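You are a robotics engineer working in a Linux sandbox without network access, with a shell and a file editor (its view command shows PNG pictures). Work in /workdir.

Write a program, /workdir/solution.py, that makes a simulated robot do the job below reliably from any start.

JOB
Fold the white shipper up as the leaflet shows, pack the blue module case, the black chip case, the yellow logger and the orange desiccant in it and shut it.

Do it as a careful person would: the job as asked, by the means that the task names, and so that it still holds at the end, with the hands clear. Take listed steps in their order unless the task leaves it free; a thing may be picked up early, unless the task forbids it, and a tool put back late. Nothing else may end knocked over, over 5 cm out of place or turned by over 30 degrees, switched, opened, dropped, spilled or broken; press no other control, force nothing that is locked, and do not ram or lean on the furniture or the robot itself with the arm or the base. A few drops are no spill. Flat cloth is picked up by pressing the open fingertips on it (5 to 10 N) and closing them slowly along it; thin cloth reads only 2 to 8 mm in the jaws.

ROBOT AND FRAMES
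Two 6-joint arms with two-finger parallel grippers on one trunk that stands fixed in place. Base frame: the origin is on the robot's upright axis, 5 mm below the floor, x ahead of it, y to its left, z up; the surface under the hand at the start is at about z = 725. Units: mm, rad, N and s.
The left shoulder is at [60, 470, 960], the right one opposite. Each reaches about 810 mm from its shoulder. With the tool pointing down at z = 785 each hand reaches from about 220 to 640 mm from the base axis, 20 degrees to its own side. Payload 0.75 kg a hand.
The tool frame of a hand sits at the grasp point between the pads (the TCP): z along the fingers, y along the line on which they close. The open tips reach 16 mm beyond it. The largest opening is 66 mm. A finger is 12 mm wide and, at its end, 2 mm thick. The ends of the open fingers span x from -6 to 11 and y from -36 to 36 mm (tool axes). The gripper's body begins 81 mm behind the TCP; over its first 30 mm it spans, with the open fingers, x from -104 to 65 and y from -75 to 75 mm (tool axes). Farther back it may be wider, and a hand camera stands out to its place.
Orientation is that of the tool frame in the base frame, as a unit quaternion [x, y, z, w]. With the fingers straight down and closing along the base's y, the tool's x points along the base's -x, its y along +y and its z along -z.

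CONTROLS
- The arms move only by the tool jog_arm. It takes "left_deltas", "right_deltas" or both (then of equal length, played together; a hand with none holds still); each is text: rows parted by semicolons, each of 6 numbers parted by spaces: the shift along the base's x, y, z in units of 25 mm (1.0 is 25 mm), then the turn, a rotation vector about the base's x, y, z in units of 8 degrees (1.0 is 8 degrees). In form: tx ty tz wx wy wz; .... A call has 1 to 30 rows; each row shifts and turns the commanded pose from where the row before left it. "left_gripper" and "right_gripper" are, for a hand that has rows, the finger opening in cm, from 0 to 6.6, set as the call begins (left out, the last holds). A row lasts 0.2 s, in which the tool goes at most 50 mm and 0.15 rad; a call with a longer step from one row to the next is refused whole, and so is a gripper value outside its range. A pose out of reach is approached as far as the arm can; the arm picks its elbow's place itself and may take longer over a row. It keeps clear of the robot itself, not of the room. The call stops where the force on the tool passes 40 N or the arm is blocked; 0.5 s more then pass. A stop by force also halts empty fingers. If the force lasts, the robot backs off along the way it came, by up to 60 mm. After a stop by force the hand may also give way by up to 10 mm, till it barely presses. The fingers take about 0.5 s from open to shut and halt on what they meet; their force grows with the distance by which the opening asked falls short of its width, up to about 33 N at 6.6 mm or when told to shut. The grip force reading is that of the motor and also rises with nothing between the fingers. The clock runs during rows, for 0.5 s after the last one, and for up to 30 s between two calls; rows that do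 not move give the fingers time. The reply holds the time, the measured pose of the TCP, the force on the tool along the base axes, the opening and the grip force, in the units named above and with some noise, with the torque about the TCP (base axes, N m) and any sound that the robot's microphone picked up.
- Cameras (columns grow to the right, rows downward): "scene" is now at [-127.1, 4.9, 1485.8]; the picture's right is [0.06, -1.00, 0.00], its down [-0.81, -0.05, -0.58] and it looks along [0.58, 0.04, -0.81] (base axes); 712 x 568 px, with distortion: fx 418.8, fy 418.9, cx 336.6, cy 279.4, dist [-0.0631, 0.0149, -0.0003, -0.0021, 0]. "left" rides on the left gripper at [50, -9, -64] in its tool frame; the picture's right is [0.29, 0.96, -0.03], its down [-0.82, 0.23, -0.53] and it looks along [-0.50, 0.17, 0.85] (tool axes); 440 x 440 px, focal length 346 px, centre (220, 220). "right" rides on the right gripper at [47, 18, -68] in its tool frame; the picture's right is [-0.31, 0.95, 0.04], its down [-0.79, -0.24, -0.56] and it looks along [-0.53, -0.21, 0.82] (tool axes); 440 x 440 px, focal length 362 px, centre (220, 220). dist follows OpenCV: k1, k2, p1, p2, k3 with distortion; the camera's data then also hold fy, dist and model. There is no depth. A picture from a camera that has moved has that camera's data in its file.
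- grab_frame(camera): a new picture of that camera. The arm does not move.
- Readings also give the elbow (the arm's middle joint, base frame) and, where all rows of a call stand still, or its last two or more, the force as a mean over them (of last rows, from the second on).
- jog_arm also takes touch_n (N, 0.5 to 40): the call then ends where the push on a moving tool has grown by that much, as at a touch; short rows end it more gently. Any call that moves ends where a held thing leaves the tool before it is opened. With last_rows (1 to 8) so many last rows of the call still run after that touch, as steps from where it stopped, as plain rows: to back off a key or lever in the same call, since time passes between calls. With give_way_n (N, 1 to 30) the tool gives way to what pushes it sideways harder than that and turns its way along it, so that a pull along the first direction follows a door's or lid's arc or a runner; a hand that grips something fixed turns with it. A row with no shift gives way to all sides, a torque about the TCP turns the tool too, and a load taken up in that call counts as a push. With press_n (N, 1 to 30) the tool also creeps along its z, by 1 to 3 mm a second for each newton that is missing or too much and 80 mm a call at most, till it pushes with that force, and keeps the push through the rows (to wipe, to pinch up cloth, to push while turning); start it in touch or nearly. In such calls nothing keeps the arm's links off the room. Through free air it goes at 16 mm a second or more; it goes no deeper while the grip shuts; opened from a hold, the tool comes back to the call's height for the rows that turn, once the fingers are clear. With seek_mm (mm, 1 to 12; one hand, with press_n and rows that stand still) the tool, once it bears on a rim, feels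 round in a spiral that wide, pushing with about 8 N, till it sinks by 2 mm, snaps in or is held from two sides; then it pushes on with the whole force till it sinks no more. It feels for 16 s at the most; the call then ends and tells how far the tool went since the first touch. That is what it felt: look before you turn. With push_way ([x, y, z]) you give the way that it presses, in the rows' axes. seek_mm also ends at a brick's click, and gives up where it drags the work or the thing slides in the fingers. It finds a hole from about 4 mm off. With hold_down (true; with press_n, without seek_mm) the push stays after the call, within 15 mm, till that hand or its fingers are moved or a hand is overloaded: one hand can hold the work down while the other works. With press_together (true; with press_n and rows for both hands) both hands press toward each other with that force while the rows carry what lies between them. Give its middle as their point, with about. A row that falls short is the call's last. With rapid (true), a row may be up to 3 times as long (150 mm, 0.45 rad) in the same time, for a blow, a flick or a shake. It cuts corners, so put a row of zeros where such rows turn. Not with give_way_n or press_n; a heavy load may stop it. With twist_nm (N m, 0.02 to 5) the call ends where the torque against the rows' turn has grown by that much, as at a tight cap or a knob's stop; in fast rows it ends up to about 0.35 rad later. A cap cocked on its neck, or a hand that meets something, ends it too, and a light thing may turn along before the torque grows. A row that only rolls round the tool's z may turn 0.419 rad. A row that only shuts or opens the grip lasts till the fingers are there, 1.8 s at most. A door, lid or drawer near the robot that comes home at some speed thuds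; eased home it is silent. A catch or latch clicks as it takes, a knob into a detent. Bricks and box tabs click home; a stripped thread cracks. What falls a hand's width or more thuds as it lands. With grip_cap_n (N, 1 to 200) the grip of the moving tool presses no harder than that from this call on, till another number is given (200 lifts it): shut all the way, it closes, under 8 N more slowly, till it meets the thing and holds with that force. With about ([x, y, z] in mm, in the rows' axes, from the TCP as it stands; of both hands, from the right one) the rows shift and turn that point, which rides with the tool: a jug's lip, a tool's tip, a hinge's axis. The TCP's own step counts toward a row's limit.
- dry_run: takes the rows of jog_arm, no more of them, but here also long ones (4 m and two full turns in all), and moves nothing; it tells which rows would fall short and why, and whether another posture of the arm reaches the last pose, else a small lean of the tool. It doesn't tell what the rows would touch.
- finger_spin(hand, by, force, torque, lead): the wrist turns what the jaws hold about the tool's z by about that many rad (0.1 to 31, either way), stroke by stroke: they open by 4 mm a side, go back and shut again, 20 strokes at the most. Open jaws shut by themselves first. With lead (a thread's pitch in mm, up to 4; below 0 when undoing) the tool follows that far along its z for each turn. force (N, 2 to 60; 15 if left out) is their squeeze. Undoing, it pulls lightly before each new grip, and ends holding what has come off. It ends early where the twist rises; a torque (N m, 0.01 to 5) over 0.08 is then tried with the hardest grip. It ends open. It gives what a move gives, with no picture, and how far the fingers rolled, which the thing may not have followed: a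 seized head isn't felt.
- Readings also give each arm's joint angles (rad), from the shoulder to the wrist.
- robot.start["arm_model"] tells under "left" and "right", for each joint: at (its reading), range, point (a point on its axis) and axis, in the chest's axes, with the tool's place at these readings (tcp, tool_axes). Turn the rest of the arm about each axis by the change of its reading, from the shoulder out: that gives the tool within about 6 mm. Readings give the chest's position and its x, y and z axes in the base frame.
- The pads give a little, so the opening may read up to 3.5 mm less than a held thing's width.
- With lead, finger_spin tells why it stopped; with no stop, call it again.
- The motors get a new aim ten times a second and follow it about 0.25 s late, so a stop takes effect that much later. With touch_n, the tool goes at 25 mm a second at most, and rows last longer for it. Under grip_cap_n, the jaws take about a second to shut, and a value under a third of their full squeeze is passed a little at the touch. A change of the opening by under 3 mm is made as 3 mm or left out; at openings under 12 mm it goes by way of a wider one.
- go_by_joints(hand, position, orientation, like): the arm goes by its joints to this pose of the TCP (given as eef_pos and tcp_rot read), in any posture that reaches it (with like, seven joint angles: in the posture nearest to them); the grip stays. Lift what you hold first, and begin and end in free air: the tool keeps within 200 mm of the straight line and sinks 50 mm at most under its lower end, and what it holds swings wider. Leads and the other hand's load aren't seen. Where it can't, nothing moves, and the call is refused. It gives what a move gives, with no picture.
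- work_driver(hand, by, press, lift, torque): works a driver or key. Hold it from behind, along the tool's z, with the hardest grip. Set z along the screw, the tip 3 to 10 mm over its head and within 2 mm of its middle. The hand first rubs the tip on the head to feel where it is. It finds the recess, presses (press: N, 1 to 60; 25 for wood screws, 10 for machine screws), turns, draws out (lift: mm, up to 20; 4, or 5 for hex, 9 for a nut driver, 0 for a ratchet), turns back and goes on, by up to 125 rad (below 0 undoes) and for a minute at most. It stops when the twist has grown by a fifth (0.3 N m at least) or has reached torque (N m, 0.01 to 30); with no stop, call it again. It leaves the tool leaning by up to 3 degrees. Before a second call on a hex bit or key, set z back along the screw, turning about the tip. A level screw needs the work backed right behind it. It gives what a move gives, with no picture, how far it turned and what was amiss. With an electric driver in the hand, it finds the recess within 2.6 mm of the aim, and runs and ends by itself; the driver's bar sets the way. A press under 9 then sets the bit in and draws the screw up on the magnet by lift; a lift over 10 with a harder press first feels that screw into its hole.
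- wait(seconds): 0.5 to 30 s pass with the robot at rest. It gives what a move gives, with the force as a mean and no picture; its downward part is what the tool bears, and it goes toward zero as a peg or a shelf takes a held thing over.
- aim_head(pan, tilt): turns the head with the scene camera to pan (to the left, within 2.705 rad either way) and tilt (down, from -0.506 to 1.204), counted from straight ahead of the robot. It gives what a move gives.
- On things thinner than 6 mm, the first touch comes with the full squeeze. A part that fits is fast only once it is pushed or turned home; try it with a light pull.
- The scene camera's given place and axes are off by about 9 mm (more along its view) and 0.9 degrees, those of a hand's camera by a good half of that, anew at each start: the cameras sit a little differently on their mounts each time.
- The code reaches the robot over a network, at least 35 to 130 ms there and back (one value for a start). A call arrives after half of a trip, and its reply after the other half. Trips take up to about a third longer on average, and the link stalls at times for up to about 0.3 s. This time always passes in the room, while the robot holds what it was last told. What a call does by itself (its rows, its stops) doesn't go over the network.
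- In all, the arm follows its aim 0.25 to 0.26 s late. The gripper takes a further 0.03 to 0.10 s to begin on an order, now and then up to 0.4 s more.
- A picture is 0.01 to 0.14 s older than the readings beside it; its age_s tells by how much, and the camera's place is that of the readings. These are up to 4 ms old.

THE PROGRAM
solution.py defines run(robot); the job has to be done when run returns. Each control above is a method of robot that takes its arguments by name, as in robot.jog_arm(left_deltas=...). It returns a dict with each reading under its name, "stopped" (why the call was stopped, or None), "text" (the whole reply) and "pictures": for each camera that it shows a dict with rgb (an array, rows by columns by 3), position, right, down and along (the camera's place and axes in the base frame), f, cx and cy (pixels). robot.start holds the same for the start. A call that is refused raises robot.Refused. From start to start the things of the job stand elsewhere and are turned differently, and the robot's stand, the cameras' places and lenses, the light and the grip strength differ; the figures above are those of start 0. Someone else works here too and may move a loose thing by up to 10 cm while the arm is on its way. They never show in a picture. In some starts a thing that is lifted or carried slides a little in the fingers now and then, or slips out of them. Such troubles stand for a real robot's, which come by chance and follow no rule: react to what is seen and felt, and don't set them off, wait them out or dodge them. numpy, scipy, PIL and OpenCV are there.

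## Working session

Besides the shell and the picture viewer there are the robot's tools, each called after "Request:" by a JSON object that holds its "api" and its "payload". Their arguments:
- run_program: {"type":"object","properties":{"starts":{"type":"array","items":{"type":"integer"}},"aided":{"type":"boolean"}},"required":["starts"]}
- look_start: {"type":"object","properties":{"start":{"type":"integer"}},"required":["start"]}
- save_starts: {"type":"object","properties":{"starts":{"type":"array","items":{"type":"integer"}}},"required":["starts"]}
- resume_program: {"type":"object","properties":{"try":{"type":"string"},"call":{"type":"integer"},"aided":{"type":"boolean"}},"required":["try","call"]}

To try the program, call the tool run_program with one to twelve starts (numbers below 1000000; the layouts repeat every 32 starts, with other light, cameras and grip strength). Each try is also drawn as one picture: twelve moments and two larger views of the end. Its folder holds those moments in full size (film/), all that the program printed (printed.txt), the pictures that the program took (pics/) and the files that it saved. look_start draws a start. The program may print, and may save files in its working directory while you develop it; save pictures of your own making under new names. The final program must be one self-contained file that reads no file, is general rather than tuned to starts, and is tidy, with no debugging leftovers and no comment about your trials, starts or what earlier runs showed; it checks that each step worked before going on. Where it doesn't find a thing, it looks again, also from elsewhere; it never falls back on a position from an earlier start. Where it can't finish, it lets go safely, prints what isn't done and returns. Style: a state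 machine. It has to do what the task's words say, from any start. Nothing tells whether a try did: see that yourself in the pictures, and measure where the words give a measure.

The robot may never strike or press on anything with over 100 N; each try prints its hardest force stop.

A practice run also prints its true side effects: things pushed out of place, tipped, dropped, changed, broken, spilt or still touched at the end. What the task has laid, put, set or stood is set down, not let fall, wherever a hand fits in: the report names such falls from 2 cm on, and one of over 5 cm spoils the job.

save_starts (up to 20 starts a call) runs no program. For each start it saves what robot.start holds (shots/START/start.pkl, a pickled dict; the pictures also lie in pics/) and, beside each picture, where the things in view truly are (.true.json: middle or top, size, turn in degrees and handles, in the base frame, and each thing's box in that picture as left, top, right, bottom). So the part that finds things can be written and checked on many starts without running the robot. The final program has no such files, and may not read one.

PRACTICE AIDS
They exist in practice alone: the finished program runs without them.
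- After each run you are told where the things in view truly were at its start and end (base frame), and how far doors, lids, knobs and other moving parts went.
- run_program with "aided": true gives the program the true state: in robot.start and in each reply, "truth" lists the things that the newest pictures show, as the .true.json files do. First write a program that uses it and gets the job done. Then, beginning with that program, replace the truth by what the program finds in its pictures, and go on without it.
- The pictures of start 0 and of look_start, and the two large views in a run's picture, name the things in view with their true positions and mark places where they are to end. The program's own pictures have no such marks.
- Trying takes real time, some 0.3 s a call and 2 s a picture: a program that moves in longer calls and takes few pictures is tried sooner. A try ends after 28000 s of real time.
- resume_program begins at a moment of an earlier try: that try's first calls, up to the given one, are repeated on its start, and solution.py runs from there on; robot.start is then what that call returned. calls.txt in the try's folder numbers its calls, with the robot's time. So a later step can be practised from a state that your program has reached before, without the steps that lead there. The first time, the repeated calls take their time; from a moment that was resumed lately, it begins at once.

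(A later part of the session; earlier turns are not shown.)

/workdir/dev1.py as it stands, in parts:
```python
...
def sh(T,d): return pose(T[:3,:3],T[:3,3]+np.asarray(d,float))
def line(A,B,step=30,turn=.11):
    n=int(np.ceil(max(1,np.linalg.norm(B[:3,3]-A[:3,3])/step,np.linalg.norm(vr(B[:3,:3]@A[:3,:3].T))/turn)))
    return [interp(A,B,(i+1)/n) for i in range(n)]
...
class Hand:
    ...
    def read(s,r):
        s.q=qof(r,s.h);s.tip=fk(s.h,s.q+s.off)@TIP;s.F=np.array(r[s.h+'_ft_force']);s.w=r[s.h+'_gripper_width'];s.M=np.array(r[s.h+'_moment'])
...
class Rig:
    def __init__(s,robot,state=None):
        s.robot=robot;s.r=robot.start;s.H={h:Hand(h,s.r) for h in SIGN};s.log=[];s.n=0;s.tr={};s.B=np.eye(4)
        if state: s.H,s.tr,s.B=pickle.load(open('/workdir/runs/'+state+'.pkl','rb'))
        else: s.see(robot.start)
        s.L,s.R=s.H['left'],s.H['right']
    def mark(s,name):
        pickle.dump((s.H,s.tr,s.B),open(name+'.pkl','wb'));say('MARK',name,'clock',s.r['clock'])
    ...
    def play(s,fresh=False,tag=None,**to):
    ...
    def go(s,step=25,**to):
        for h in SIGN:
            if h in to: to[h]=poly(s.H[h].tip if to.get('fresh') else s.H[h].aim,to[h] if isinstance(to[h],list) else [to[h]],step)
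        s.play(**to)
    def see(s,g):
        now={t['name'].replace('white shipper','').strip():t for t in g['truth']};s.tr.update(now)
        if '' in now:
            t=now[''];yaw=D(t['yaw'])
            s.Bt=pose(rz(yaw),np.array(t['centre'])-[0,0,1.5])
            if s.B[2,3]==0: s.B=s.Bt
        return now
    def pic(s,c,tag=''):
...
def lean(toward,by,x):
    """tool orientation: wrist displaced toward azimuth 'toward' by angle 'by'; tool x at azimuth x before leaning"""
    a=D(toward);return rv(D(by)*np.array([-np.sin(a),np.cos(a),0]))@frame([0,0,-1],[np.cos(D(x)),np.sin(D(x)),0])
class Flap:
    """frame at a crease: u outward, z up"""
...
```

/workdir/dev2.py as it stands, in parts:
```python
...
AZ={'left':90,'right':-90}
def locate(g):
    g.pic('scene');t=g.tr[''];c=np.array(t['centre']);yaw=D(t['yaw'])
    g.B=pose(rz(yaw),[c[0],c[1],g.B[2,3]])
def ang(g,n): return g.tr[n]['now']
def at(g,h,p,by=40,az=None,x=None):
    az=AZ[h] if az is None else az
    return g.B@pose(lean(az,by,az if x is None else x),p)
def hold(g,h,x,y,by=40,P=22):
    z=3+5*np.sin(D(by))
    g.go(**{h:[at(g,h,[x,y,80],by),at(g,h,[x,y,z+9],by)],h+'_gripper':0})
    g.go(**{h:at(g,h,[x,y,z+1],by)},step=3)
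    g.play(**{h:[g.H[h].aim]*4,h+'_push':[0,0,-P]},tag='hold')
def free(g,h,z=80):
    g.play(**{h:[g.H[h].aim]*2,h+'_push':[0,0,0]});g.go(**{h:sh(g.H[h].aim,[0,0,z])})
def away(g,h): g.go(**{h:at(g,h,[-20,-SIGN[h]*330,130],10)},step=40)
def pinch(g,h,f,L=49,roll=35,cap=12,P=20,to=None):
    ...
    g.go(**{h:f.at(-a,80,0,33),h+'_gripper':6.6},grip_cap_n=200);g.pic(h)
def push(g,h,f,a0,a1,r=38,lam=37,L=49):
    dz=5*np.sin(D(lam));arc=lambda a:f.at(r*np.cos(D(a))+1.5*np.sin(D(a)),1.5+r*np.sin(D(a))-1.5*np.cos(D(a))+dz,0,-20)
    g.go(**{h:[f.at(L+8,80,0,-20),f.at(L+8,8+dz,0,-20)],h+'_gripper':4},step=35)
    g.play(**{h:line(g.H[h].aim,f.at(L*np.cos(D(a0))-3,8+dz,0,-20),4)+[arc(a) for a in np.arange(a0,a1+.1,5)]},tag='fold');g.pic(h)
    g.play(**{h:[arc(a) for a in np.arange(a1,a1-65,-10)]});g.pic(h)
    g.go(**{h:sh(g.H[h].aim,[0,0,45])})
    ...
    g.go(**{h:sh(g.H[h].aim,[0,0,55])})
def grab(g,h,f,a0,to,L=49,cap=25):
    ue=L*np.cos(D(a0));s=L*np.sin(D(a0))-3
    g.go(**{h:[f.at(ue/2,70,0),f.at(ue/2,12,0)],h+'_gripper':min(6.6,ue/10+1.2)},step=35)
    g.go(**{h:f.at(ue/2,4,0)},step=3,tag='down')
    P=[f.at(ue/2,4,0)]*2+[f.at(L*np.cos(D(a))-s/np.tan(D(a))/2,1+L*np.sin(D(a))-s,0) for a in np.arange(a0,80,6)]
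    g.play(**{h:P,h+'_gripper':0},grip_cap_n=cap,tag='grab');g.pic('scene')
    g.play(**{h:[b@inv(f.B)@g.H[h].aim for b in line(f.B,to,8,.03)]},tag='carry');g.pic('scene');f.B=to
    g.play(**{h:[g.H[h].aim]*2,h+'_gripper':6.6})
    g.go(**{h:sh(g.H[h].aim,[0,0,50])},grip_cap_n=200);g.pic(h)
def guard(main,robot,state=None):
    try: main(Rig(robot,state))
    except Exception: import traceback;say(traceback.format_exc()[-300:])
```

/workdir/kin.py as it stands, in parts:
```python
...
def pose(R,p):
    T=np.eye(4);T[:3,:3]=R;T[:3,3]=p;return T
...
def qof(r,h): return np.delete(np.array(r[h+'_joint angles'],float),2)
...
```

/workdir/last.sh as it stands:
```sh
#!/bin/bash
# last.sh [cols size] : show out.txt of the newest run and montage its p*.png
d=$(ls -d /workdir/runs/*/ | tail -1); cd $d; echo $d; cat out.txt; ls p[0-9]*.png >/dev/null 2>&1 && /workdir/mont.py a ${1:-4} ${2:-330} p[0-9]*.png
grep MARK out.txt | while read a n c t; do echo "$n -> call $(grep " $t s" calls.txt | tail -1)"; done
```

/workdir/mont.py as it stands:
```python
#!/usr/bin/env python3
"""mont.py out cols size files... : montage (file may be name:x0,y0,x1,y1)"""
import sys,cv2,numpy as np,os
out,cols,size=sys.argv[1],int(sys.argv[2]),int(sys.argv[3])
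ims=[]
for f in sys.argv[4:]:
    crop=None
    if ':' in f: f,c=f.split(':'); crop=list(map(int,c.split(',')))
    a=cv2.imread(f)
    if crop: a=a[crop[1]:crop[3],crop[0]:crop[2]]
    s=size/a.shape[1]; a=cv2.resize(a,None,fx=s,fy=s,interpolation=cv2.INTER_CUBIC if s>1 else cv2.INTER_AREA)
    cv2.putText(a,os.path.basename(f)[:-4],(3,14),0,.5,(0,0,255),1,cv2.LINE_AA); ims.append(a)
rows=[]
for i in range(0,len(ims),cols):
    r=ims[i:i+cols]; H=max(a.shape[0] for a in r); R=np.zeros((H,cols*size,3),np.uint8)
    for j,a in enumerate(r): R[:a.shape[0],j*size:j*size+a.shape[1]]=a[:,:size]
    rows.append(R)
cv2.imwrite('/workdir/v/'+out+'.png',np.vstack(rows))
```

```bash
cd /workdir
python3 - <<'E'
s=open('dev2.py').read()
a=s.index('def push');b=s.index('def grab')
s=s[:a]+'''def push(g,h,f,a0,a1,r=35,lam=37,L=49,dwell=10):
    dz=5*np.sin(D(lam));arc=lambda a:f.at(r*np.cos(D(a))+1.5*np.sin(D(a)),1.5+r*np.sin(D(a))-1.5*np.cos(D(a))+dz,0,-20)
    u=L*np.cos(D(a0));z=max(7,r*np.sin(D(a0))-6)+dz
    g.go(**{h:[f.at(u+9,80,0,-20),f.at(u+9,z,0,-20)],h+'_gripper':4},step=35)
    g.play(**{h:line(g.H[h].aim,f.at(u-3,z,0,-20),4)+[arc(a) for a in np.arange(a0+5,a1+.1,5)]},tag='fold');g.robot.wait(seconds=dwell);g.pic(h)
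    g.play(**{h:[arc(a) for a in np.arange(a1,70,-10)]})
    g.go(**{h:sh(g.H[h].aim,[0,0,45])})
def ear(g,h,sx,sy,a1,r=38,z=30,by=30,side=80,dwell=5):
    def arc(a,gap=6):
        c,s=np.cos(D(a)),np.sin(D(a));return at(g,h,[sx*(101.5-r*s+gap*c),sy*(83.2+r*c+gap*s),z],by)
    out=22+49*np.cos(D(side))
    g.go(**{h:[sh(arc(0,out),[0,0,55]),arc(0,out)],h+'_gripper':0},step=35)
    g.play(**{h:line(arc(0,out),arc(0),6)+[arc(a) for a in np.arange(0,a1+.1,7.5)]},tag='ear');g.robot.wait(seconds=dwell);g.pic('scene')
    g.play(**{h:[arc(a,10) for a in np.arange(a1,65,-12)]})
    g.go(**{h:sh(g.H[h].aim,[0,0,55])})
'''+s[b:]
s=s.replace("z=3+5*np.sin(D(by))","z=3+9*np.sin(D(by))").replace("by=40,P=22","by=40,P=18")
open('dev2.py','w').write(s)
E
cat > solution.py <<'E'
import sys; sys.path.insert(0,'/workdir')
from dev2 import *
def main(g):
    away(g,'right');hold(g,'left',0,25)
    for sx,n in ((1,'right side'),(-1,'left side')): push(g,'right',Flap(g.B,[sx*101.5,-20],90-90*sx,37,-90),ang(g,n),165);locate(g)
    g.mark('sides')
    for sx in (-1,1): ear(g,'right',sx,-1,165)
    away(g,'right');free(g,'left');away(g,'left');locate(g);g.mark('fears')
    hold(g,'right',0,-50,30,14)
    for sx in (-1,1): ear(g,'left',sx,1,165)
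    away(g,'left');free(g,'right');away(g,'right');locate(g);g.mark('ears')
def run(robot): guard(main,robot,'021_start7/pinch')
E
```

```text
(no output)
```

Request:
{"api": "resume_program", "payload": {"try": "021_start7", "call": 30, "aided": true}}

```text
start 7: the program ran to its end; ended at 204 s after 56 calls; force stops 0; side effects: none; picture: runs/024_start7/film.png
truly, at the start (base frame, mm): white shipper middle [443.0, -56.0, 717.0], turned 11.0 degrees; blue module case middle [545.0, -388.0, 723.0], turned -109.0 degrees; white shipper inside top [443.0, -55.0, 718.0], turned 11.0 degrees; black chip case middle [335.0, 446.0, 724.0], turned 71.0 degrees; yellow logger middle [459.0, -474.0, 724.0], turned 98.0 degrees; orange desiccant middle [458.0, 402.0, 724.0], turned -28.0 degrees; white shipper left front ear middle [340.0, -190.0, 717.0], turned to -0.0 degrees (shut 90.0, open 0.0); white shipper front wall middle [463.0, -166.0, 717.0], turned to -0.0 degrees (shut 90.0, open 0.0); white shipper wall top middle [469.0, -193.0, 717.0], turned to -0.0 degrees (shut 90.0, open 0.0); white shipper inner wall middle [474.0, -220.0, 717.0], turned to -0.0 degrees (shut 90.0, open 0.0); white shipper left side middle [319.0, -80.0, 717.0], turned to 0.0 degrees (shut 90.0, open 0.0); white shipper lid middle [403.0, 157.0, 717.0], turned to 0.0 degrees (shut 90.0, open 0.0); white shipper lid flap middle [384.0, 257.0, 717.0], turned to 0.0 degrees (shut 90.0, open 0.0); white shipper left lid wing middle [288.0, 139.0, 717.0], turned to 0.0 degrees (shut 90.0, open 0.0); white shipper back wall middle [422.0, 53.0, 717.0], turned to -0.0 degrees (shut 90.0, open 0.0); white shipper right lid wing middle [516.0, 182.0,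 717.0], turned to 0.0 degrees (shut 90.0, open 0.0)
truly, at the end (base frame, mm): white shipper middle [428.0, -55.0, 717.0], turned 1.0 degrees; blue module case middle [545.0, -388.0, 723.0], turned -109.0 degrees; white shipper inside top [427.0, -53.0, 718.0], turned 1.0 degrees; black chip case middle [335.0, 446.0, 724.0], turned 71.0 degrees; yellow logger middle [459.0, -474.0, 724.0], turned 98.0 degrees; orange desiccant middle [458.0, 402.0, 724.0], turned -28.0 degrees; white shipper lid flap middle [422.0, 264.0, 717.0], turned to 0.0 degrees (shut 90.0, open 0.0); white shipper lid middle [424.0, 162.0, 717.0], turned to 0.0 degrees (shut 90.0, open 0.0); white shipper left lid wing middle [308.0, 164.0, 717.0], turned to 0.1 degrees (shut 90.0, open 0.0); white shipper inner wall middle [430.0, -221.0, 717.0], turned to 1.3 degrees (shut 90.0, open 0.0); white shipper right lid wing middle [540.0, 168.0, 717.0], turned to 0.3 degrees (shut 90.0, open 0.0); white shipper wall top middle [430.0, -194.0, 717.0], turned to -0.1 degrees (shut 90.0, open 0.0); white shipper left front ear middle [323.0, -169.0, 741.0], turned to 7.4 degrees (shut 90.0, open 0.0); white shipper front wall middle [429.0, -166.0, 717.0], turned to 0.0 degrees (shut 90.0, open 0.0); white shipper back wall middle [426.0, 56.0, 717.0], turned to -0.0 degrees (shut 90.0, open 0.0); white shipper left back ear middle [342.0, 29.0, 749.0], turned to 85.0 degrees (shut 90.0, open 0.0)
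truly, parts that move: white shipper left front ear turns from 90 (shut) to 0 (open) degrees: -0 at the start, -5.5 to 11.9 on the way, 7.4 at the end; white shipper front wall turns from 90 (shut) to 0 (open) degrees: -0 at the start, -0 to 0.1 on the way, 0 at the end; white shipper wall top turns from 90 (shut) to 0 (open) degrees: -0 at the start, -0.1 to 0.3 on the way, -0.1 at the end; white shipper inner wall turns from 90 (shut) to 0 (open) degrees: -0 at the start, -0 to 1.4 on the way, 1.3 at the end; white shipper left side turns from 90 (shut) to 0 (open) degrees: 0 at the start, 0 to 137.2 on the way, 69.6 at the end; white shipper lid turns from 90 (shut) to 0 (open) degrees: 0 at the start, 0 to 0 on the way, 0 at the end; white shipper lid flap turns from 90 (shut) to 0 (open) degrees: 0 at the start, 0 to 0 on the way, 0 at the end; white shipper left lid wing turns from 90 (shut) to 0 (open) degrees: 0 at the start, 0 to 0.1 on the way, 0.1 at the end
```

```bash
cd /workdir && ./last.sh 5 280
```

```text
/workdir/runs/024_start7/
hold l aim [ 0.  25.   9.8] err [-0.6 -1.1  1.3] F [-2.  3. 22.] w 0.0
fold r aim [ 49.  -20.   17.5] err [14.8 -5.1  9.7] F [ 3. -1.  9.] w 40.3
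   pic 1 r  [412.0, -62.0, 717.0] -1.0 0 ls=37.3 rs=134.3
   pic 2 s  [412.0, -62.0, 717.0] -1.0 0 ls=37.3 rbe=-0.6 rfe=-0.6 rs=79.5
fold r aim [-48.6 -20.   16.6] err [-16.   10.1   3.5] F [-11.  -7.  14.] w 41.2
   pic 3 r  [413.0, -62.0, 717.0] -1.0 0 lbe=-5.5 lfe=-5.5 ls=137.2 rbe=-0.6 rs=79.5
   pic 4 s  [413.0, -62.0, 717.0] -1.0 0 lbe=-0.8 lfe=-0.8 ls=81.4 rbe=-0.6 rfe=-0.6 rs=79.5
MARK sides clock 107.5
ear r aim [-85.9 -48.   30. ] err [-4.7  0.2 -0.9] F [ 0. -1. -3.] w 0.0
   pic 5 s  [434.0, -47.0, 717.0] 1.0 0 iw=1.4 lbe=-0.8 lfe=6.7 ls=89.5 rbe=-0.6 rs=79.4
ear r aim [ 85.9 -48.   30. ] err [-2.  -0.4 -0.7] F [-8. -5.  3.] w 0.0
   pic 6 s  [433.0, -47.0, 717.0] 1.0 0 iw=1.4 lbe=-0.8 lfe=7.4 ls=81.4 rbe=-0.6 rfe=-0.7 rs=78.8
   pic 7 s  [427.0, -55.0, 717.0] 1.0 0 iw=1.3 lbe=-0.8 lfe=7.4
MARK fears clock 152.2
hold r aim [  0.  -50.    8.5] err [-1.6  1.  -2. ] F [-2. -2. 18.] w 0.0
ear l aim [-85.9  48.   30. ] err [2.  1.4 1. ] F [ 5. -4. -5.] w 0.0
   pic 8 s  [427.0, -55.0, 717.0] 1.0 0 iw=1.3 lbe=145.9 lfe=7.4 ls=69.6 rfe=-0.7 rs=78.8
ear l aim [85.9 48.  30. ] err [-0.6  1.6  0.6] F [-12.  10.   3.] w 0.0
   pic 9 s  [427.0, -55.0, 717.0] 1.0 0 iw=1.3 lbe=85.0 lfe=7.4 ls=69.6 rbe=144.7 rfe=-0.7 rs=69.8
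   pic 10 s  [428.0, -55.0, 717.0] 1.0 0 iw=1.3 lbe=85.0 lfe=7.4
MARK ears clock 204.1
sides -> call 48 107.5 s jog_arm
fears -> call 65 152.2 s jog_arm
ears -> call 85 204.1 s jog_arm
```

View /workdir/v/a.png

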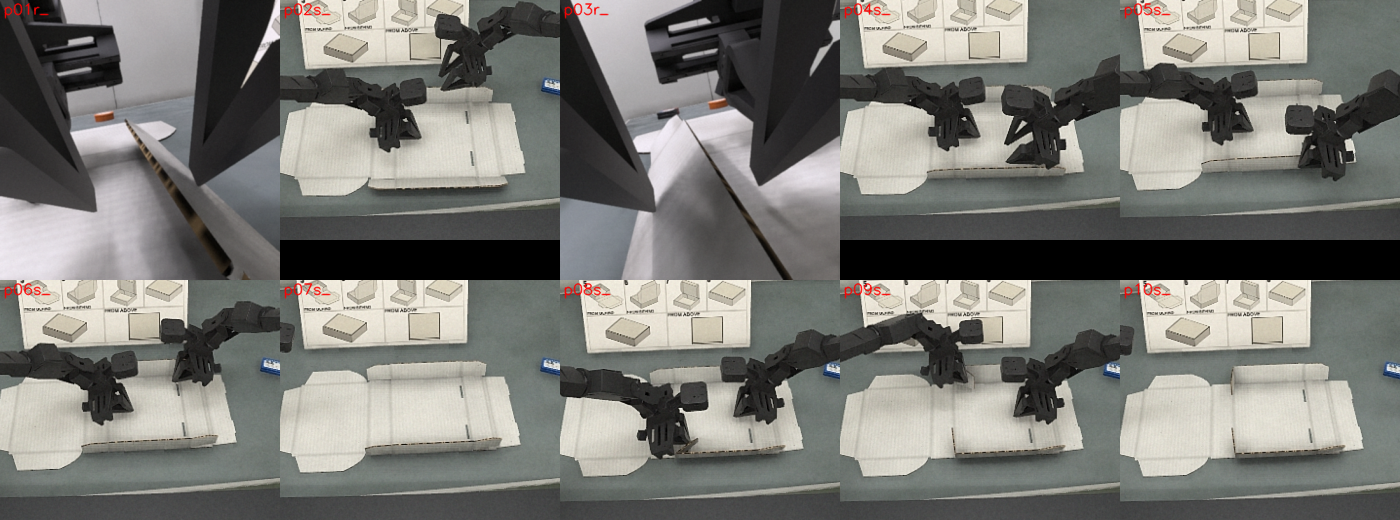

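```bash
cd /workdir
python3 - <<'E'
s=open('dev2.py').read()
a=s.index('def ear');b=s.index('def grab')
s=s[:a]+'''def ear(g,h,sx,sy,a1,r=42,z=17,by=33,dwell=6):
    def arc(a,gap=3):
        c,s=np.cos(D(a)),np.sin(D(a));R=ry(-sx*D(np.clip((a-70)/80,0,1)*22))@lean(AZ[h],by,AZ[h])
        return g.B@pose(R,np.array([sx*(101.5-r*s+gap*c),sy*(83.2+r*c+(gap+3)*s),z])-20*R[:,1]*np.sign(R[0,1])*sx)
    g.go(**{h:[sh(arc(0,20),[0,0,60]),arc(0,20)],h+'_gripper':4},step=35)
    g.play(**{h:line(arc(0,20),arc(0),6)+[arc(a) for a in np.arange(0,a1+.1,7.5)]},tag='ear');g.robot.wait(seconds=dwell);g.pic(h)
    g.play(**{h:[arc(a,6) for a in np.arange(a1,75,-12)]})
    g.go(**{h:sh(g.H[h].aim,[0,0,60])})
'''+s[b:]
open('dev2.py','w').write(s)
E
cat > solution.py <<'E'
import sys; sys.path.insert(0,'/workdir')
from dev2 import *
def main(g):
    for sx in (-1,1): ear(g,'right',sx,-1,165)
    away(g,'right');free(g,'left');away(g,'left');locate(g);g.mark('fears')
    hold(g,'right',0,-50,30,14)
    for sx in (-1,1): ear(g,'left',sx,1,150)
    away(g,'left');free(g,'right');away(g,'right');locate(g);g.pic('left');g.pic('right');g.mark('ears')
def run(robot): guard(main,robot,'024_start7/sides')
E
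```

```text
(no output)
```

Request:
{"api": "resume_program", "payload": {"try": "024_start7", "call": 50, "aided": true}}

```text
start 7: the program ran to its end; ended at 112 s after 2 calls; force stops 1, the hardest at 98 N; side effects: shipper is still touched; picture: runs/025_start7/film.png
truly, at the start (base frame, mm): white shipper middle [443.0, -56.0, 717.0], turned 11.0 degrees; blue module case middle [545.0, -388.0, 723.0], turned -109.0 degrees; white shipper inside top [443.0, -55.0, 718.0], turned 11.0 degrees; black chip case middle [335.0, 446.0, 724.0], turned 71.0 degrees; yellow logger middle [459.0, -474.0, 724.0], turned 98.0 degrees; orange desiccant middle [458.0, 402.0, 724.0], turned -28.0 degrees; white shipper left front ear middle [340.0, -190.0, 717.0], turned to -0.0 degrees (shut 90.0, open 0.0); white shipper front wall middle [463.0, -166.0, 717.0], turned to -0.0 degrees (shut 90.0, open 0.0); white shipper wall top middle [469.0, -193.0, 717.0], turned to -0.0 degrees (shut 90.0, open 0.0); white shipper inner wall middle [474.0, -220.0, 717.0], turned to -0.0 degrees (shut 90.0, open 0.0); white shipper left side middle [319.0, -80.0, 717.0], turned to 0.0 degrees (shut 90.0, open 0.0); white shipper lid middle [403.0, 157.0, 717.0], turned to 0.0 degrees (shut 90.0, open 0.0); white shipper lid flap middle [384.0, 257.0, 717.0], turned to 0.0 degrees (shut 90.0, open 0.0); white shipper left lid wing middle [288.0, 139.0, 717.0], turned to 0.0 degrees (shut 90.0, open 0.0); white shipper back wall middle [422.0, 53.0, 717.0], turned to -0.0 degrees (shut 90.0, open 0.0); white shipper right lid wing middle [516.0, 182.0, 717.0], turned to 0.0 degrees (shut 90.0, open 0.0)
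truly, at the end (base frame, mm): white shipper middle [413.0, -62.0, 717.0], turned -1.0 degrees; blue module case middle [545.0, -388.0, 723.0], turned -109.0 degrees; white shipper inside top [413.0, -60.0, 718.0], turned -1.0 degrees; black chip case middle [335.0, 446.0, 724.0], turned 71.0 degrees; yellow logger middle [459.0, -474.0, 724.0], turned 98.0 degrees; orange desiccant middle [458.0, 402.0, 724.0], turned -28.0 degrees; white shipper back wall middle [414.0, 49.0, 717.0], turned to 0.0 degrees (shut 90.0, open 0.0); white shipper left side middle [308.0, -61.0, 741.0], turned to 81.4 degrees (shut 90.0, open 0.0); white shipper right side middle [519.0, -63.0, 741.0], turned to 79.5 degrees (shut 90.0, open 0.0); white shipper left front ear middle [307.0, -173.0, 741.0], turned to 1.4 degrees (shut 90.0, open 0.0); white shipper left back ear middle [309.0, 50.0, 741.0], turned to -0.8 degrees (shut 90.0, open 0.0); white shipper right back ear middle [520.0, 47.0, 741.0], turned to -0.6 degrees (shut 90.0, open 0.0); white shipper front wall middle [412.0, -173.0, 717.0], turned to 0.0 degrees (shut 90.0, open 0.0); white shipper inner wall middle [411.0, -229.0, 717.0], turned to -0.0 degrees (shut 90.0, open 0.0); white shipper wall top middle [411.0, -201.0, 717.0], turned to -0.0 degrees (shut 90.0, open 0.0); white shipper lid middle [415.0, 155.0, 717.0], turned to -0.0 degrees (shut 90.0, open 0.0)
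truly, parts that move: white shipper left front ear turns from 90 (shut) to 0 (open) degrees: -0 at the start, -5.5 to 1.4 on the way, 1.4 at the end; white shipper front wall turns from 90 (shut) to 0 (open) degrees: -0 at the start, -0 to 0.1 on the way, 0 at the end; white shipper wall top turns from 90 (shut) to 0 (open) degrees: -0 at the start, -0 to -0 on the way, -0 at the end; white shipper inner wall turns from 90 (shut) to 0 (open) degrees: -0 at the start, -0 to -0 on the way, -0 at the end; white shipper left side turns from 90 (shut) to 0 (open) degrees: 0 at the start, 0 to 137.2 on the way, 81.4 at the end; white shipper lid turns from 90 (shut) to 0 (open) degrees: 0 at the start, 0 to 0 on the way, -0 at the end; white shipper lid flap turns from 90 (shut) to 0 (open) degrees: 0 at the start, 0 to 0 on the way, 0 at the end; white shipper left lid wing turns from 90 (shut) to 0 (open) degrees: 0 at the start, 0 to 0.1 on the way, 0.1 at the end
```

```bash
cd /workdir && sed -n 46,53p runs/024_start7/calls.txt; ./last.sh 5 280
```

```text
46 103.5 s grab_frame
47 106.3 s jog_arm
48 107.5 s jog_arm
49 107.6 s grab_frame
50 109.7 s jog_arm
51 116.1 s jog_arm
52 121.7 s wait
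53 121.8 s grab_frame
/workdir/runs/025_start7/
  !! stopped in row 7 (right hand): the force on the tool passed its limit at 98 N (the readings are from after the stop); the commanded pose is now the measured one []
^^^^^^^^^^^^^^^^^^^^^^^^^^^^^^^^^^^^^^^^^^^^^^^
           ~~~~~~~~~~~~^^
Refused: row 1 steps farther than a row can; nothing moved
```

View /workdir/v/a.png

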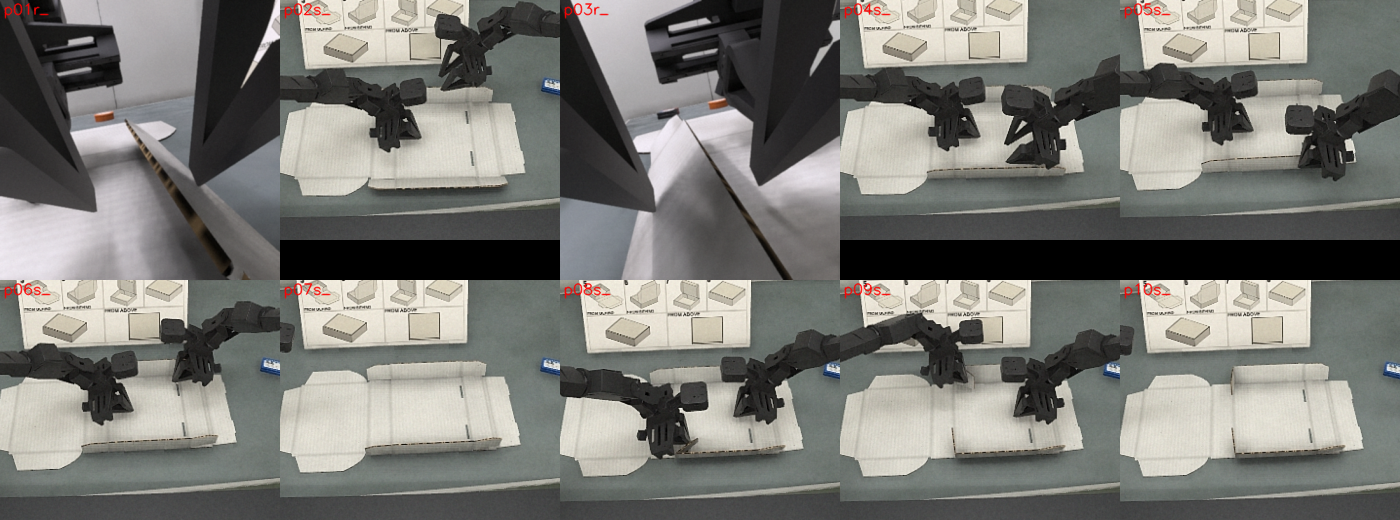

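```bash
cd /workdir && python3 - <<'E'
s=open('dev1.py').read()
s=s.replace("""        else: s.see(robot.start)
""","""        else: s.see(robot.start)
        assert all(np.abs(H.q-qof(s.r,h)).max()<.01 for h,H in s.H.items()),'state mismatch'
""")
open('dev1.py','w').write(s)
E
sed -i 's|^d=|rm -f /workdir/v/a.png; d=|' last.sh
```

```text
(no output)
```

Request:
{"api": "resume_program", "payload": {"try": "024_start7", "call": 48, "aided": true}}

```text
start 7: the program ran to its end; ended at 204 s after 39 calls; force stops 0; side effects: none; picture: runs/026_start7/film.png
truly, at the start (base frame, mm): white shipper middle [443.0, -56.0, 717.0], turned 11.0 degrees; blue module case middle [545.0, -388.0, 723.0], turned -109.0 degrees; white shipper inside top [443.0, -55.0, 718.0], turned 11.0 degrees; black chip case middle [335.0, 446.0, 724.0], turned 71.0 degrees; yellow logger middle [459.0, -474.0, 724.0], turned 98.0 degrees; orange desiccant middle [458.0, 402.0, 724.0], turned -28.0 degrees; white shipper left front ear middle [340.0, -190.0, 717.0], turned to -0.0 degrees (shut 90.0, open 0.0); white shipper front wall middle [463.0, -166.0, 717.0], turned to -0.0 degrees (shut 90.0, open 0.0); white shipper wall top middle [469.0, -193.0, 717.0], turned to -0.0 degrees (shut 90.0, open 0.0); white shipper inner wall middle [474.0, -220.0, 717.0], turned to -0.0 degrees (shut 90.0, open 0.0); white shipper left side middle [319.0, -80.0, 717.0], turned to 0.0 degrees (shut 90.0, open 0.0); white shipper lid middle [403.0, 157.0, 717.0], turned to 0.0 degrees (shut 90.0, open 0.0); white shipper lid flap middle [384.0, 257.0, 717.0], turned to 0.0 degrees (shut 90.0, open 0.0); white shipper left lid wing middle [288.0, 139.0, 717.0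], turned to 0.0 degrees (shut 90.0, open 0.0); white shipper back wall middle [422.0, 53.0, 717.0], turned to -0.0 degrees (shut 90.0, open 0.0); white shipper right lid wing middle [516.0, 182.0, 717.0], turned to 0.0 degrees (shut 90.0, open 0.0)
truly, at the end (base frame, mm): white shipper middle [420.0, -62.0, 717.0], turned -1.0 degrees; blue module case middle [545.0, -388.0, 723.0], turned -109.0 degrees; white shipper inside top [420.0, -61.0, 718.0], turned -1.0 degrees; black chip case middle [335.0, 446.0, 724.0], turned 71.0 degrees; yellow logger middle [459.0, -474.0, 724.0], turned 98.0 degrees; orange desiccant middle [458.0, 402.0, 724.0], turned -28.0 degrees; white shipper lid flap middle [425.0, 256.0, 717.0], turned to 0.0 degrees (shut 90.0, open 0.0); white shipper lid middle [423.0, 155.0, 717.0], turned to 0.0 degrees (shut 90.0, open 0.0); white shipper left lid wing middle [308.0, 160.0, 717.0], turned to 0.1 degrees (shut 90.0, open 0.0); white shipper inner wall middle [417.0, -229.0, 717.0], turned to -0.0 degrees (shut 90.0, open 0.0); white shipper right lid wing middle [540.0, 156.0, 717.0], turned to 0.3 degrees (shut 90.0, open 0.0); white shipper wall top middle [417.0, -201.0, 717.0], turned to -0.0 degrees (shut 90.0, open 0.0); white shipper front wall middle [418.0, -174.0, 717.0], turned to 0.0 degrees (shut 90.0, open 0.0); white shipper back wall middle [422.0, 49.0, 717.0], turned to -0.0 degrees (shut 90.0, open 0.0); white shipper left back ear middle [340.0, 34.0, 746.0], turned to 66.0 degrees (shut 90.0, open 0.0); white shipper left front ear middle [341.0, -143.0, 746.0], turned to 91.4 degrees (shut 90.0, open 0.0)
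truly, parts that move: white shipper left front ear turns from 90 (shut) to 0 (open) degrees: -0 at the start, -5.5 to 154.9 on the way, 91.4 at the end; white shipper front wall turns from 90 (shut) to 0 (open) degrees: -0 at the start, -0 to 0.1 on the way, 0 at the end; white shipper wall top turns from 90 (shut) to 0 (open) degrees: -0 at the start, -0 to -0 on the way, -0 at the end; white shipper inner wall turns from 90 (shut) to 0 (open) degrees: -0 at the start, -0 to -0 on the way, -0 at the end; white shipper left side turns from 90 (shut) to 0 (open) degrees: 0 at the start, 0 to 137.2 on the way, 79.2 at the end; white shipper lid turns from 90 (shut) to 0 (open) degrees: 0 at the start, 0 to 0 on the way, 0 at the end; white shipper lid flap turns from 90 (shut) to 0 (open) degrees: 0 at the start, 0 to 0 on the way, 0 at the end; white shipper left lid wing turns from 90 (shut) to 0 (open) degrees: 0 at the start, 0 to 0.1 on the way, 0.1 at the end
```

```bash
cd /workdir && ./last.sh 8 180
```

```text
/workdir/runs/026_start7/
ear r aim [-69.2 -44.2   9.5] err [7.6 1.1 5.7] F [ 7.  2. -2.] w 40.0
   pic 1 r  [413.0, -61.0, 717.0] -1.0 0 lbe=-0.8 lfe=154.9 ls=74.4 rbe=-0.6 rfe=-0.6 rs=79.5
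ear r aim [ 69.2 -44.2   9.5] err [ 2.7 -1.1  5.4] F [-12. -11.  16.] w 40.2
   pic 2 r  [415.0, -60.0, 717.0] 0.0 0 lbe=-0.8 lfe=91.5 ls=74.4 rbe=-0.6 rfe=151.5 rs=72.8
   pic 3 s  [416.0, -61.0, 717.0] 0.0 0 lbe=-0.8 lfe=91.5
MARK fears clock 152.5
hold r aim [  0.  -50.    8.5] err [-0.6  1.  -1.5] F [-5. -3. 19.] w 0.0
ear l aim [-59.4  49.8   9.5] err [24.9 12.9  7.9] F [-2. 12. 12.] w 39.9
   pic 4 l  [417.0, -62.0, 717.0] 0.0 0 lbe=113.3 lfe=91.5 ls=79.8 rbe=-0.6 rfe=89.3 rs=72.8
ear l aim [59.4 49.8  9.5] err [6.3 2.4 7.2] F [-8. 10. 13.] w 39.9
   pic 5 l  [419.0, -63.0, 717.0] -1.0 0 lbe=66.0 lfe=91.4 ls=79.2 rbe=136.9 rfe=89.2 rs=74.3
   pic 6 s  [420.0, -62.0, 717.0] -1.0 0 lbe=66.0 lfe=91.4
   pic 7 l  [420.0, -62.0, 717.0] -1.0 0 lbe=66.0 lfe=91.4
   pic 8 r  [420.0, -62.0, 717.0] -1.0 0 lbe=66.0 lfe=91.4
MARK ears clock 203.9
fears -> call 64 152.5 s jog_arm
ears -> call 84 203.9 s jog_arm
```

View /workdir/v/a.png

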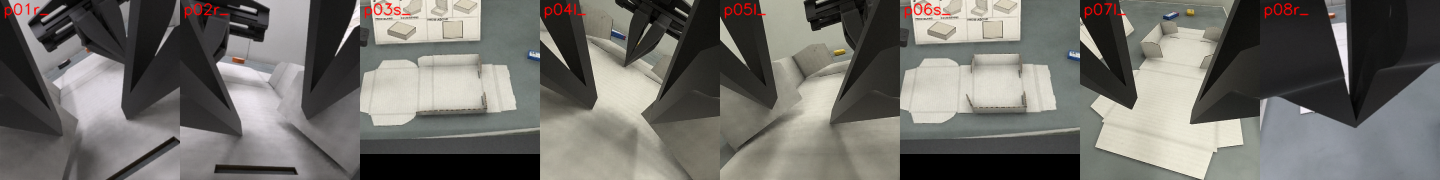

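```bash
cd /workdir && cat >> dev2.py <<'E'
def roll_pt(fw,b,r):
    e=lambda a:np.array([np.cos(D(a)),np.sin(D(a))])
    return np.array([0,1.5])+49*e(fw)+6.9*e(fw+b/2)+r*e(fw+b)+1.5*e(fw+b-90)
E
cat > solution.py <<'E'
import sys; sys.path.insert(0,'/workdir')
from dev2 import *
def main(g):
    h='right'
    pinch(g,h,Flap(g.B,[0,-137],-90,0.01,180),L=53,cap=13);locate(g)
    away(g,h);hold(g,'left',0,35);g.mark('fp')
    f=Flap(g.B,[0,-86.6],-90,.01,180)
    o=lambda fw,b,r=36:f.at(*roll_pt(fw,b,r),-25,-15)
    g.go(right=[f.at(112,60,-25,-15),f.at(112,20,-25,-15)],right_gripper=3);g.go(right=f.at(110,5,-25,-15),step=5)
    g.play(right=line(g.R.aim,f.at(94,5,-25,-15),4)+[o(a,12+a*.25) for a in range(0,91,5)],tag='up');g.pic(h);g.pic('scene')
    g.play(right=[o(92,b) for b in range(35,101,5)],tag='over');g.robot.wait(seconds=5);g.pic(h)
    g.play(right=[o(92-t*45,100-t*60) for t in np.linspace(0,1,8)]);g.go(right=sh(g.R.aim,[0,0,40]));g.pic('scene');g.mark('f1')
def run(robot): guard(main,robot,'026_start7/ears')
E
```

```text
(no output)
```

Request:
{"api": "resume_program", "payload": {"try": "026_start7", "call": 84, "aided": true}}

```text
start 7: the program ran to its end; ended at 257 s after 25 calls; force stops 0; side effects: shipper is still touched; picture: runs/027_start7/film.png
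truly, at the start (base frame, mm): white shipper middle [443.0, -56.0, 717.0], turned 11.0 degrees; blue module case middle [545.0, -388.0, 723.0], turned -109.0 degrees; white shipper inside top [443.0, -55.0, 718.0], turned 11.0 degrees; black chip case middle [335.0, 446.0, 724.0], turned 71.0 degrees; yellow logger middle [459.0, -474.0, 724.0], turned 98.0 degrees; orange desiccant middle [458.0, 402.0, 724.0], turned -28.0 degrees; white shipper left front ear middle [340.0, -190.0, 717.0], turned to -0.0 degrees (shut 90.0, open 0.0); white shipper front wall middle [463.0, -166.0, 717.0], turned to -0.0 degrees (shut 90.0, open 0.0); white shipper wall top middle [469.0, -193.0, 717.0], turned to -0.0 degrees (shut 90.0, open 0.0); white shipper inner wall middle [474.0, -220.0, 717.0], turned to -0.0 degrees (shut 90.0, open 0.0); white shipper left side middle [319.0, -80.0, 717.0], turned to 0.0 degrees (shut 90.0, open 0.0); white shipper lid middle [403.0, 157.0, 717.0], turned to 0.0 degrees (shut 90.0, open 0.0); white shipper lid flap middle [384.0, 257.0, 717.0], turned to 0.0 degrees (shut 90.0, open 0.0); white shipper left lid wing middle [288.0, 139.0, 717.0], turned to 0.0 degrees (shut 90.0, open 0.0); white shipper back wall middle [422.0, 53.0, 717.0], turned to -0.0 degrees (shut 90.0, open 0.0); white shipper right lid wing middle [516.0, 182.0, 717.0], turned to 0.0 degrees (shut 90.0, open 0.0)
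truly, at the end (base frame, mm): white shipper middle [422.0, -61.0, 717.0], turned -1.0 degrees; blue module case middle [545.0, -388.0, 723.0], turned -109.0 degrees; white shipper inside top [422.0, -59.0, 718.0], turned -1.0 degrees; black chip case middle [335.0, 446.0, 724.0], turned 71.0 degrees; yellow logger middle [459.0, -474.0, 724.0], turned 98.0 degrees; orange desiccant middle [458.0, 402.0, 724.0], turned -28.0 degrees; white shipper back wall middle [423.0, 50.0, 717.0], turned to 0.0 degrees (shut 90.0, open 0.0); white shipper inner wall middle [420.0, -174.0, 788.0], turned to 14.1 degrees (shut 90.0, open 0.0); white shipper left back ear middle [340.0, 34.0, 747.0], turned to 65.9 degrees (shut 90.0, open 0.0); white shipper right back ear middle [504.0, 26.0, 747.0], turned to 80.3 degrees (shut 90.0, open 0.0); white shipper wall top middle [420.0, -176.0, 761.0], turned to 25.4 degrees (shut 90.0, open 0.0); white shipper left side middle [315.0, -60.0, 741.0], turned to 76.4 degrees (shut 90.0, open 0.0); white shipper front wall middle [421.0, -162.0, 737.0], turned to 55.7 degrees (shut 90.0, open 0.0); white shipper right side middle [529.0, -62.0, 741.0], turned to 77.0 degrees (shut 90.0, open 0.0); white shipper left front ear middle [342.0, -142.0, 748.0], turned to 91.6 degrees (shut 90.0, open 0.0); white shipper right front ear middle [499.0, -146.0, 747.0], turned to 89.4 degrees (shut 90.0, open 0.0)
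truly, parts that move: white shipper left front ear turns from 90 (shut) to 0 (open) degrees: -0 at the start, -0.8 to 154.9 on the way, 91.6 at the end; white shipper front wall turns from 90 (shut) to 0 (open) degrees: -0 at the start, -0.1 to 98.4 on the way, 55.7 at the end; white shipper wall top turns from 90 (shut) to 0 (open) degrees: -0 at the start, -0 to 48.5 on the way, 25.4 at the end; white shipper inner wall turns from 90 (shut) to 0 (open) degrees: -0 at the start, -0 to 29 on the way, 14.1 at the end; white shipper left side turns from 90 (shut) to 0 (open) degrees: 0 at the start, 0 to 81.4 on the way, 76.4 at the end; white shipper lid turns from 90 (shut) to 0 (open) degrees: 0 at the start, 0 to 0 on the way, -0 at the end; white shipper lid flap turns from 90 (shut) to 0 (open) degrees: 0 at the start, 0 to 0 on the way, 0 at the end; white shipper left lid wing turns from 90 (shut) to 0 (open) degrees: 0 at the start, 0 to 0.1 on the way, 0.1 at the end
```

```bash
cd /workdir && ./last.sh 7 200
```

```text
/workdir/runs/027_start7/
press r aim [   0.  -161.     2.3] err [-0.7  2.2 -1.2] F [-2. -3. 24.] w 65.7
roll r aim [   0.  -152.6   20.7] err [-0.5 -1.4 -1.6] F [-4. -8. 28.] w 55.2
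   pic 1 r  [420.0, -62.0, 717.0] -1.0 0 iw=29.0 lfe=91.4 ls=79.2 rfe=89.2 rs=74.1 wt=15.4
   pic 2 r  [420.0, -61.0, 717.0] -1.0 0 iw=8.9 lfe=91.4 ls=79.2 rfe=89.2 rs=74.1 wt=2.2
   pic 3 s  [420.0, -61.0, 717.0] -1.0 0 iw=8.9 lfe=91.4 ls=79.2 rfe=89.2 rs=74.1 wt=2.2
hold l aim [ 0.  35.   9.8] err [ 0.3 -1.3  0.8] F [ 1. -2. 21.] w 0.0
MARK fp clock 231.9
up r aim [  0.  -51.8  93.9] err [ 2.4 -1.7 -1.8] F [-5. -6.  3.] w 30.1
   pic 4 r  [421.0, -62.0, 717.0] -1.0 0 fw=91.7 iw=19.8 lbe=66.0 lfe=97.6 ls=79.1 rbe=80.3 rfe=95.0 rs=74.2 wt=11.0
   pic 5 s  [421.0, -62.0, 717.0] -1.0 0 fw=91.7 iw=19.8 lbe=66.0 lfe=97.6 ls=79.1 rbe=80.3 rs=74.2 wt=11.0
over r aim [  0.  -30.3  55. ] err [ 3.   1.8 12.2] F [-12. -15.  24.] w 30.2
   pic 6 r  [422.0, -61.0, 717.0] -1.0 0 fw=97.7 iw=28.8 lbe=65.9 lfe=134.7 ls=76.6 rbe=80.3 rfe=133.0 rs=77.4 wt=48.5
   pic 7 s  [422.0, -61.0, 717.0] -1.0 0 fw=55.7 iw=14.1 lbe=65.9 lfe=91.6 ls=76.4 rbe=80.3 rfe=89.4 rs=77.0 wt=25.4
MARK f1 clock 256.7
fp -> call 98 231.9 s jog_arm
f1 -> call 108 256.7 s jog_arm
```

View /workdir/v/a.png

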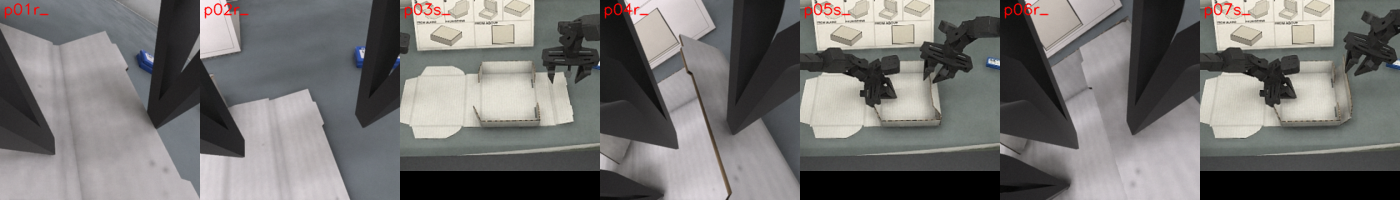

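```bash
cd /workdir
cat > solution.py <<'E'
import sys; sys.path.insert(0,'/workdir')
from dev2 import *
def main(g):
  h='right'
  for sx,tests in ((-1,((0,30),(10,10),(17,10))),(1,((10,10),(17,10),(17,30)))):
    f=Flap(g.B,[sx*101.5,-20],90-90*sx,37,-90);r=38;dz=4
    arc=lambda a:f.at(r*np.cos(D(a))+1.5*np.sin(D(a)),1.5+r*np.sin(D(a))-1.5*np.cos(D(a))+dz,0,-20)
    for P,dw in tests:
        g.go(right=[f.at(20,80,0,-20),f.at(20,35,0,-20)])
        g.play(right=line(g.R.aim,arc(85),5)+[arc(a) for a in np.arange(85,161,5)])
        g.play(right=[g.R.aim]*6,right_push=[-sx*P*.3,0,-P],tag='fold');g.robot.wait(seconds=dw);g.pic(h)
        g.play(right=[arc(a) for a in np.arange(160,60,-5)],right_push=[0,0,0]);g.go(right=sh(g.R.aim,[0,0,40]));g.pic(h)
def run(robot): guard(main,robot,'024_start7/sides')
E
```

```text
(no output)
```

Request:
{"api": "resume_program", "payload": {"try": "024_start7", "call": 48, "aided": true}}

```text
start 7: the program ran to its end; ended at 300 s after 48 calls; force stops 0; side effects: shipper is still touched; picture: runs/028_start7/film.png
truly, at the start (base frame, mm): white shipper middle [443.0, -56.0, 717.0], turned 11.0 degrees; blue module case middle [545.0, -388.0, 723.0], turned -109.0 degrees; white shipper inside top [443.0, -55.0, 718.0], turned 11.0 degrees; black chip case middle [335.0, 446.0, 724.0], turned 71.0 degrees; yellow logger middle [459.0, -474.0, 724.0], turned 98.0 degrees; orange desiccant middle [458.0, 402.0, 724.0], turned -28.0 degrees; white shipper left front ear middle [340.0, -190.0, 717.0], turned to -0.0 degrees (shut 90.0, open 0.0); white shipper front wall middle [463.0, -166.0, 717.0], turned to -0.0 degrees (shut 90.0, open 0.0); white shipper wall top middle [469.0, -193.0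, 717.0], turned to -0.0 degrees (shut 90.0, open 0.0); white shipper inner wall middle [474.0, -220.0, 717.0], turned to -0.0 degrees (shut 90.0, open 0.0); white shipper left side middle [319.0, -80.0, 717.0], turned to 0.0 degrees (shut 90.0, open 0.0); white shipper lid middle [403.0, 157.0, 717.0], turned to 0.0 degrees (shut 90.0, open 0.0); white shipper lid flap middle [384.0, 257.0, 717.0], turned to 0.0 degrees (shut 90.0, open 0.0); white shipper left lid wing middle [288.0, 139.0, 717.0], turned to 0.0 degrees (shut 90.0, open 0.0); white shipper back wall middle [422.0, 53.0, 717.0], turned to -0.0 degrees (shut 90.0, open 0.0); white shipper right lid wing middle [516.0, 182.0, 717.0], turned to 0.0 degrees (shut 90.0, open 0.0)
truly, at the end (base frame, mm): white shipper middle [412.0, -62.0, 717.0], turned -1.0 degrees; blue module case middle [545.0, -388.0, 723.0], turned -109.0 degrees; white shipper inside top [412.0, -60.0, 718.0], turned -1.0 degrees; black chip case middle [335.0, 446.0, 724.0], turned 71.0 degrees; yellow logger middle [459.0, -474.0, 724.0], turned 98.0 degrees; orange desiccant middle [458.0, 402.0, 724.0], turned -28.0 degrees; white shipper right side middle [511.0, -64.0, 741.0], turned to 96.4 degrees (shut 90.0, open 0.0); white shipper back wall middle [415.0, 49.0, 717.0], turned to 0.0 degrees (shut 90.0, open 0.0); white shipper right front ear middle [530.0, -168.0, 743.0], turned to -45.2 degrees (shut 90.0, open 0.0); white shipper left side middle [313.0, -60.0, 741.0], turned to 95.9 degrees (shut 90.0, open 0.0); white shipper left back ear middle [297.0, 43.0, 743.0], turned to -43.6 degrees (shut 90.0, open 0.0); white shipper right back ear middle [533.0, 38.0, 743.0], turned to -45.2 degrees (shut 90.0,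 open 0.0); white shipper front wall middle [410.0, -173.0, 717.0], turned to 0.0 degrees (shut 90.0, open 0.0); white shipper wall top middle [410.0, -201.0, 717.0], turned to -0.0 degrees (shut 90.0, open 0.0); white shipper lid middle [417.0, 155.0, 717.0], turned to -0.0 degrees (shut 90.0, open 0.0); white shipper left front ear middle [291.0, -164.0, 743.0], turned to -43.6 degrees (shut 90.0, open 0.0)
truly, parts that move: white shipper left front ear turns from 90 (shut) to 0 (open) degrees: -0 at the start, -76.5 to -0 on the way, -43.6 at the end; white shipper front wall turns from 90 (shut) to 0 (open) degrees: -0 at the start, -0 to -0 on the way, 0 at the end; white shipper wall top turns from 90 (shut) to 0 (open) degrees: -0 at the start, -0 to -0 on the way, -0 at the end; white shipper inner wall turns from 90 (shut) to 0 (open) degrees: -0 at the start, -0 to -0 on the way, -0 at the end; white shipper left side turns from 90 (shut) to 0 (open) degrees: 0 at the start, 0 to 160.2 on the way, 95.9 at the end; white shipper lid turns from 90 (shut) to 0 (open) degrees: 0 at the start, 0 to 0 on the way, -0 at the end; white shipper lid flap turns from 90 (shut) to 0 (open) degrees: 0 at the start, 0 to 0 on the way, 0 at the end; white shipper left lid wing turns from 90 (shut) to 0 (open) degrees: 0 at the start, 0 to 0.1 on the way, 0.1 at the end
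```

```bash
cd /workdir && ./last.sh 7 200
```

```text
/workdir/runs/028_start7/
fold r aim [-46.3 -20.   19.9] err [-5.3  2.7  4.5] F [-10. -11.  16.] w 41.0
   pic 1 r  [414.0, -61.0, 717.0] -1.0 0 lbe=-31.8 lfe=-31.9 ls=147.5 rfe=-0.6 rs=79.5
   pic 2 r  [414.0, -61.0, 717.0] -1.0 0 lbe=-15.9 lfe=-15.9 ls=88.1 rfe=-0.6 rs=79.5
fold r aim [-46.3 -20.   19.9] err [-1.5  2.3 -0.8] F [-5. -1. 14.] w 40.7
   pic 3 r  [414.0, -61.0, 717.0] -1.0 0 lbe=-72.6 lfe=-72.6 ls=158.9 rfe=-0.6 rs=79.5
   pic 4 r  [414.0, -61.0, 717.0] -1.0 0 lbe=-41.0 lfe=-41.0 ls=95.0 rfe=-0.6 rs=79.5
fold r aim [-46.3 -20.   19.9] err [-2.   2.  -2.7] F [-5.  0. 18.] w 40.5
   pic 5 r  [414.0, -61.0, 717.0] -1.0 0 lbe=-76.4 lfe=-76.5 ls=160.2 rfe=-0.6 rs=79.5
   pic 6 r  [414.0, -61.0, 717.0] -1.0 0 lbe=-43.7 lfe=-43.6 ls=95.9 rfe=-0.6 rs=79.5
fold r aim [ 46.3 -20.   19.9] err [ 8.3 -1.3  6.3] F [ 4.  1. 16.] w 41.3
   pic 7 r  [414.0, -61.0, 717.0] -1.0 0 lbe=-43.6 lfe=-43.6 ls=95.9 rbe=-74.2 rfe=-74.3 rs=159.5
   pic 8 r  [414.0, -61.0, 717.0] -1.0 0 lbe=-43.6 lfe=-43.6 ls=95.9 rbe=-41.6 rfe=-41.6 rs=95.0
fold r aim [ 46.3 -20.   19.9] err [ 2.5  0.5 -0.5] F [10.  5. 18.] w 41.6
   pic 9 r  [413.0, -62.0, 717.0] -1.0 0 lbe=-43.6 lfe=-43.6 ls=95.9 rbe=-78.9 rfe=-78.9 rs=161.2
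   pic 10 r  [413.0, -62.0, 717.0] -1.0 0 lbe=-43.6 lfe=-43.6 ls=95.9 rbe=-45.1 rfe=-45.1 rs=96.4
fold r aim [ 46.3 -20.   19.9] err [ 2.9  0.3 -0.9] F [10.  5. 17.] w 41.9
   pic 11 r  [412.0, -62.0, 717.0] -1.0 0 lbe=-43.6 lfe=-43.6 ls=95.9 rbe=-78.9 rfe=-78.9 rs=161.0
   pic 12 r  [412.0, -62.0, 717.0] -1.0 0 lbe=-43.6 lfe=-43.6 ls=95.9 rbe=-45.2 rfe=-45.2 rs=96.4
```

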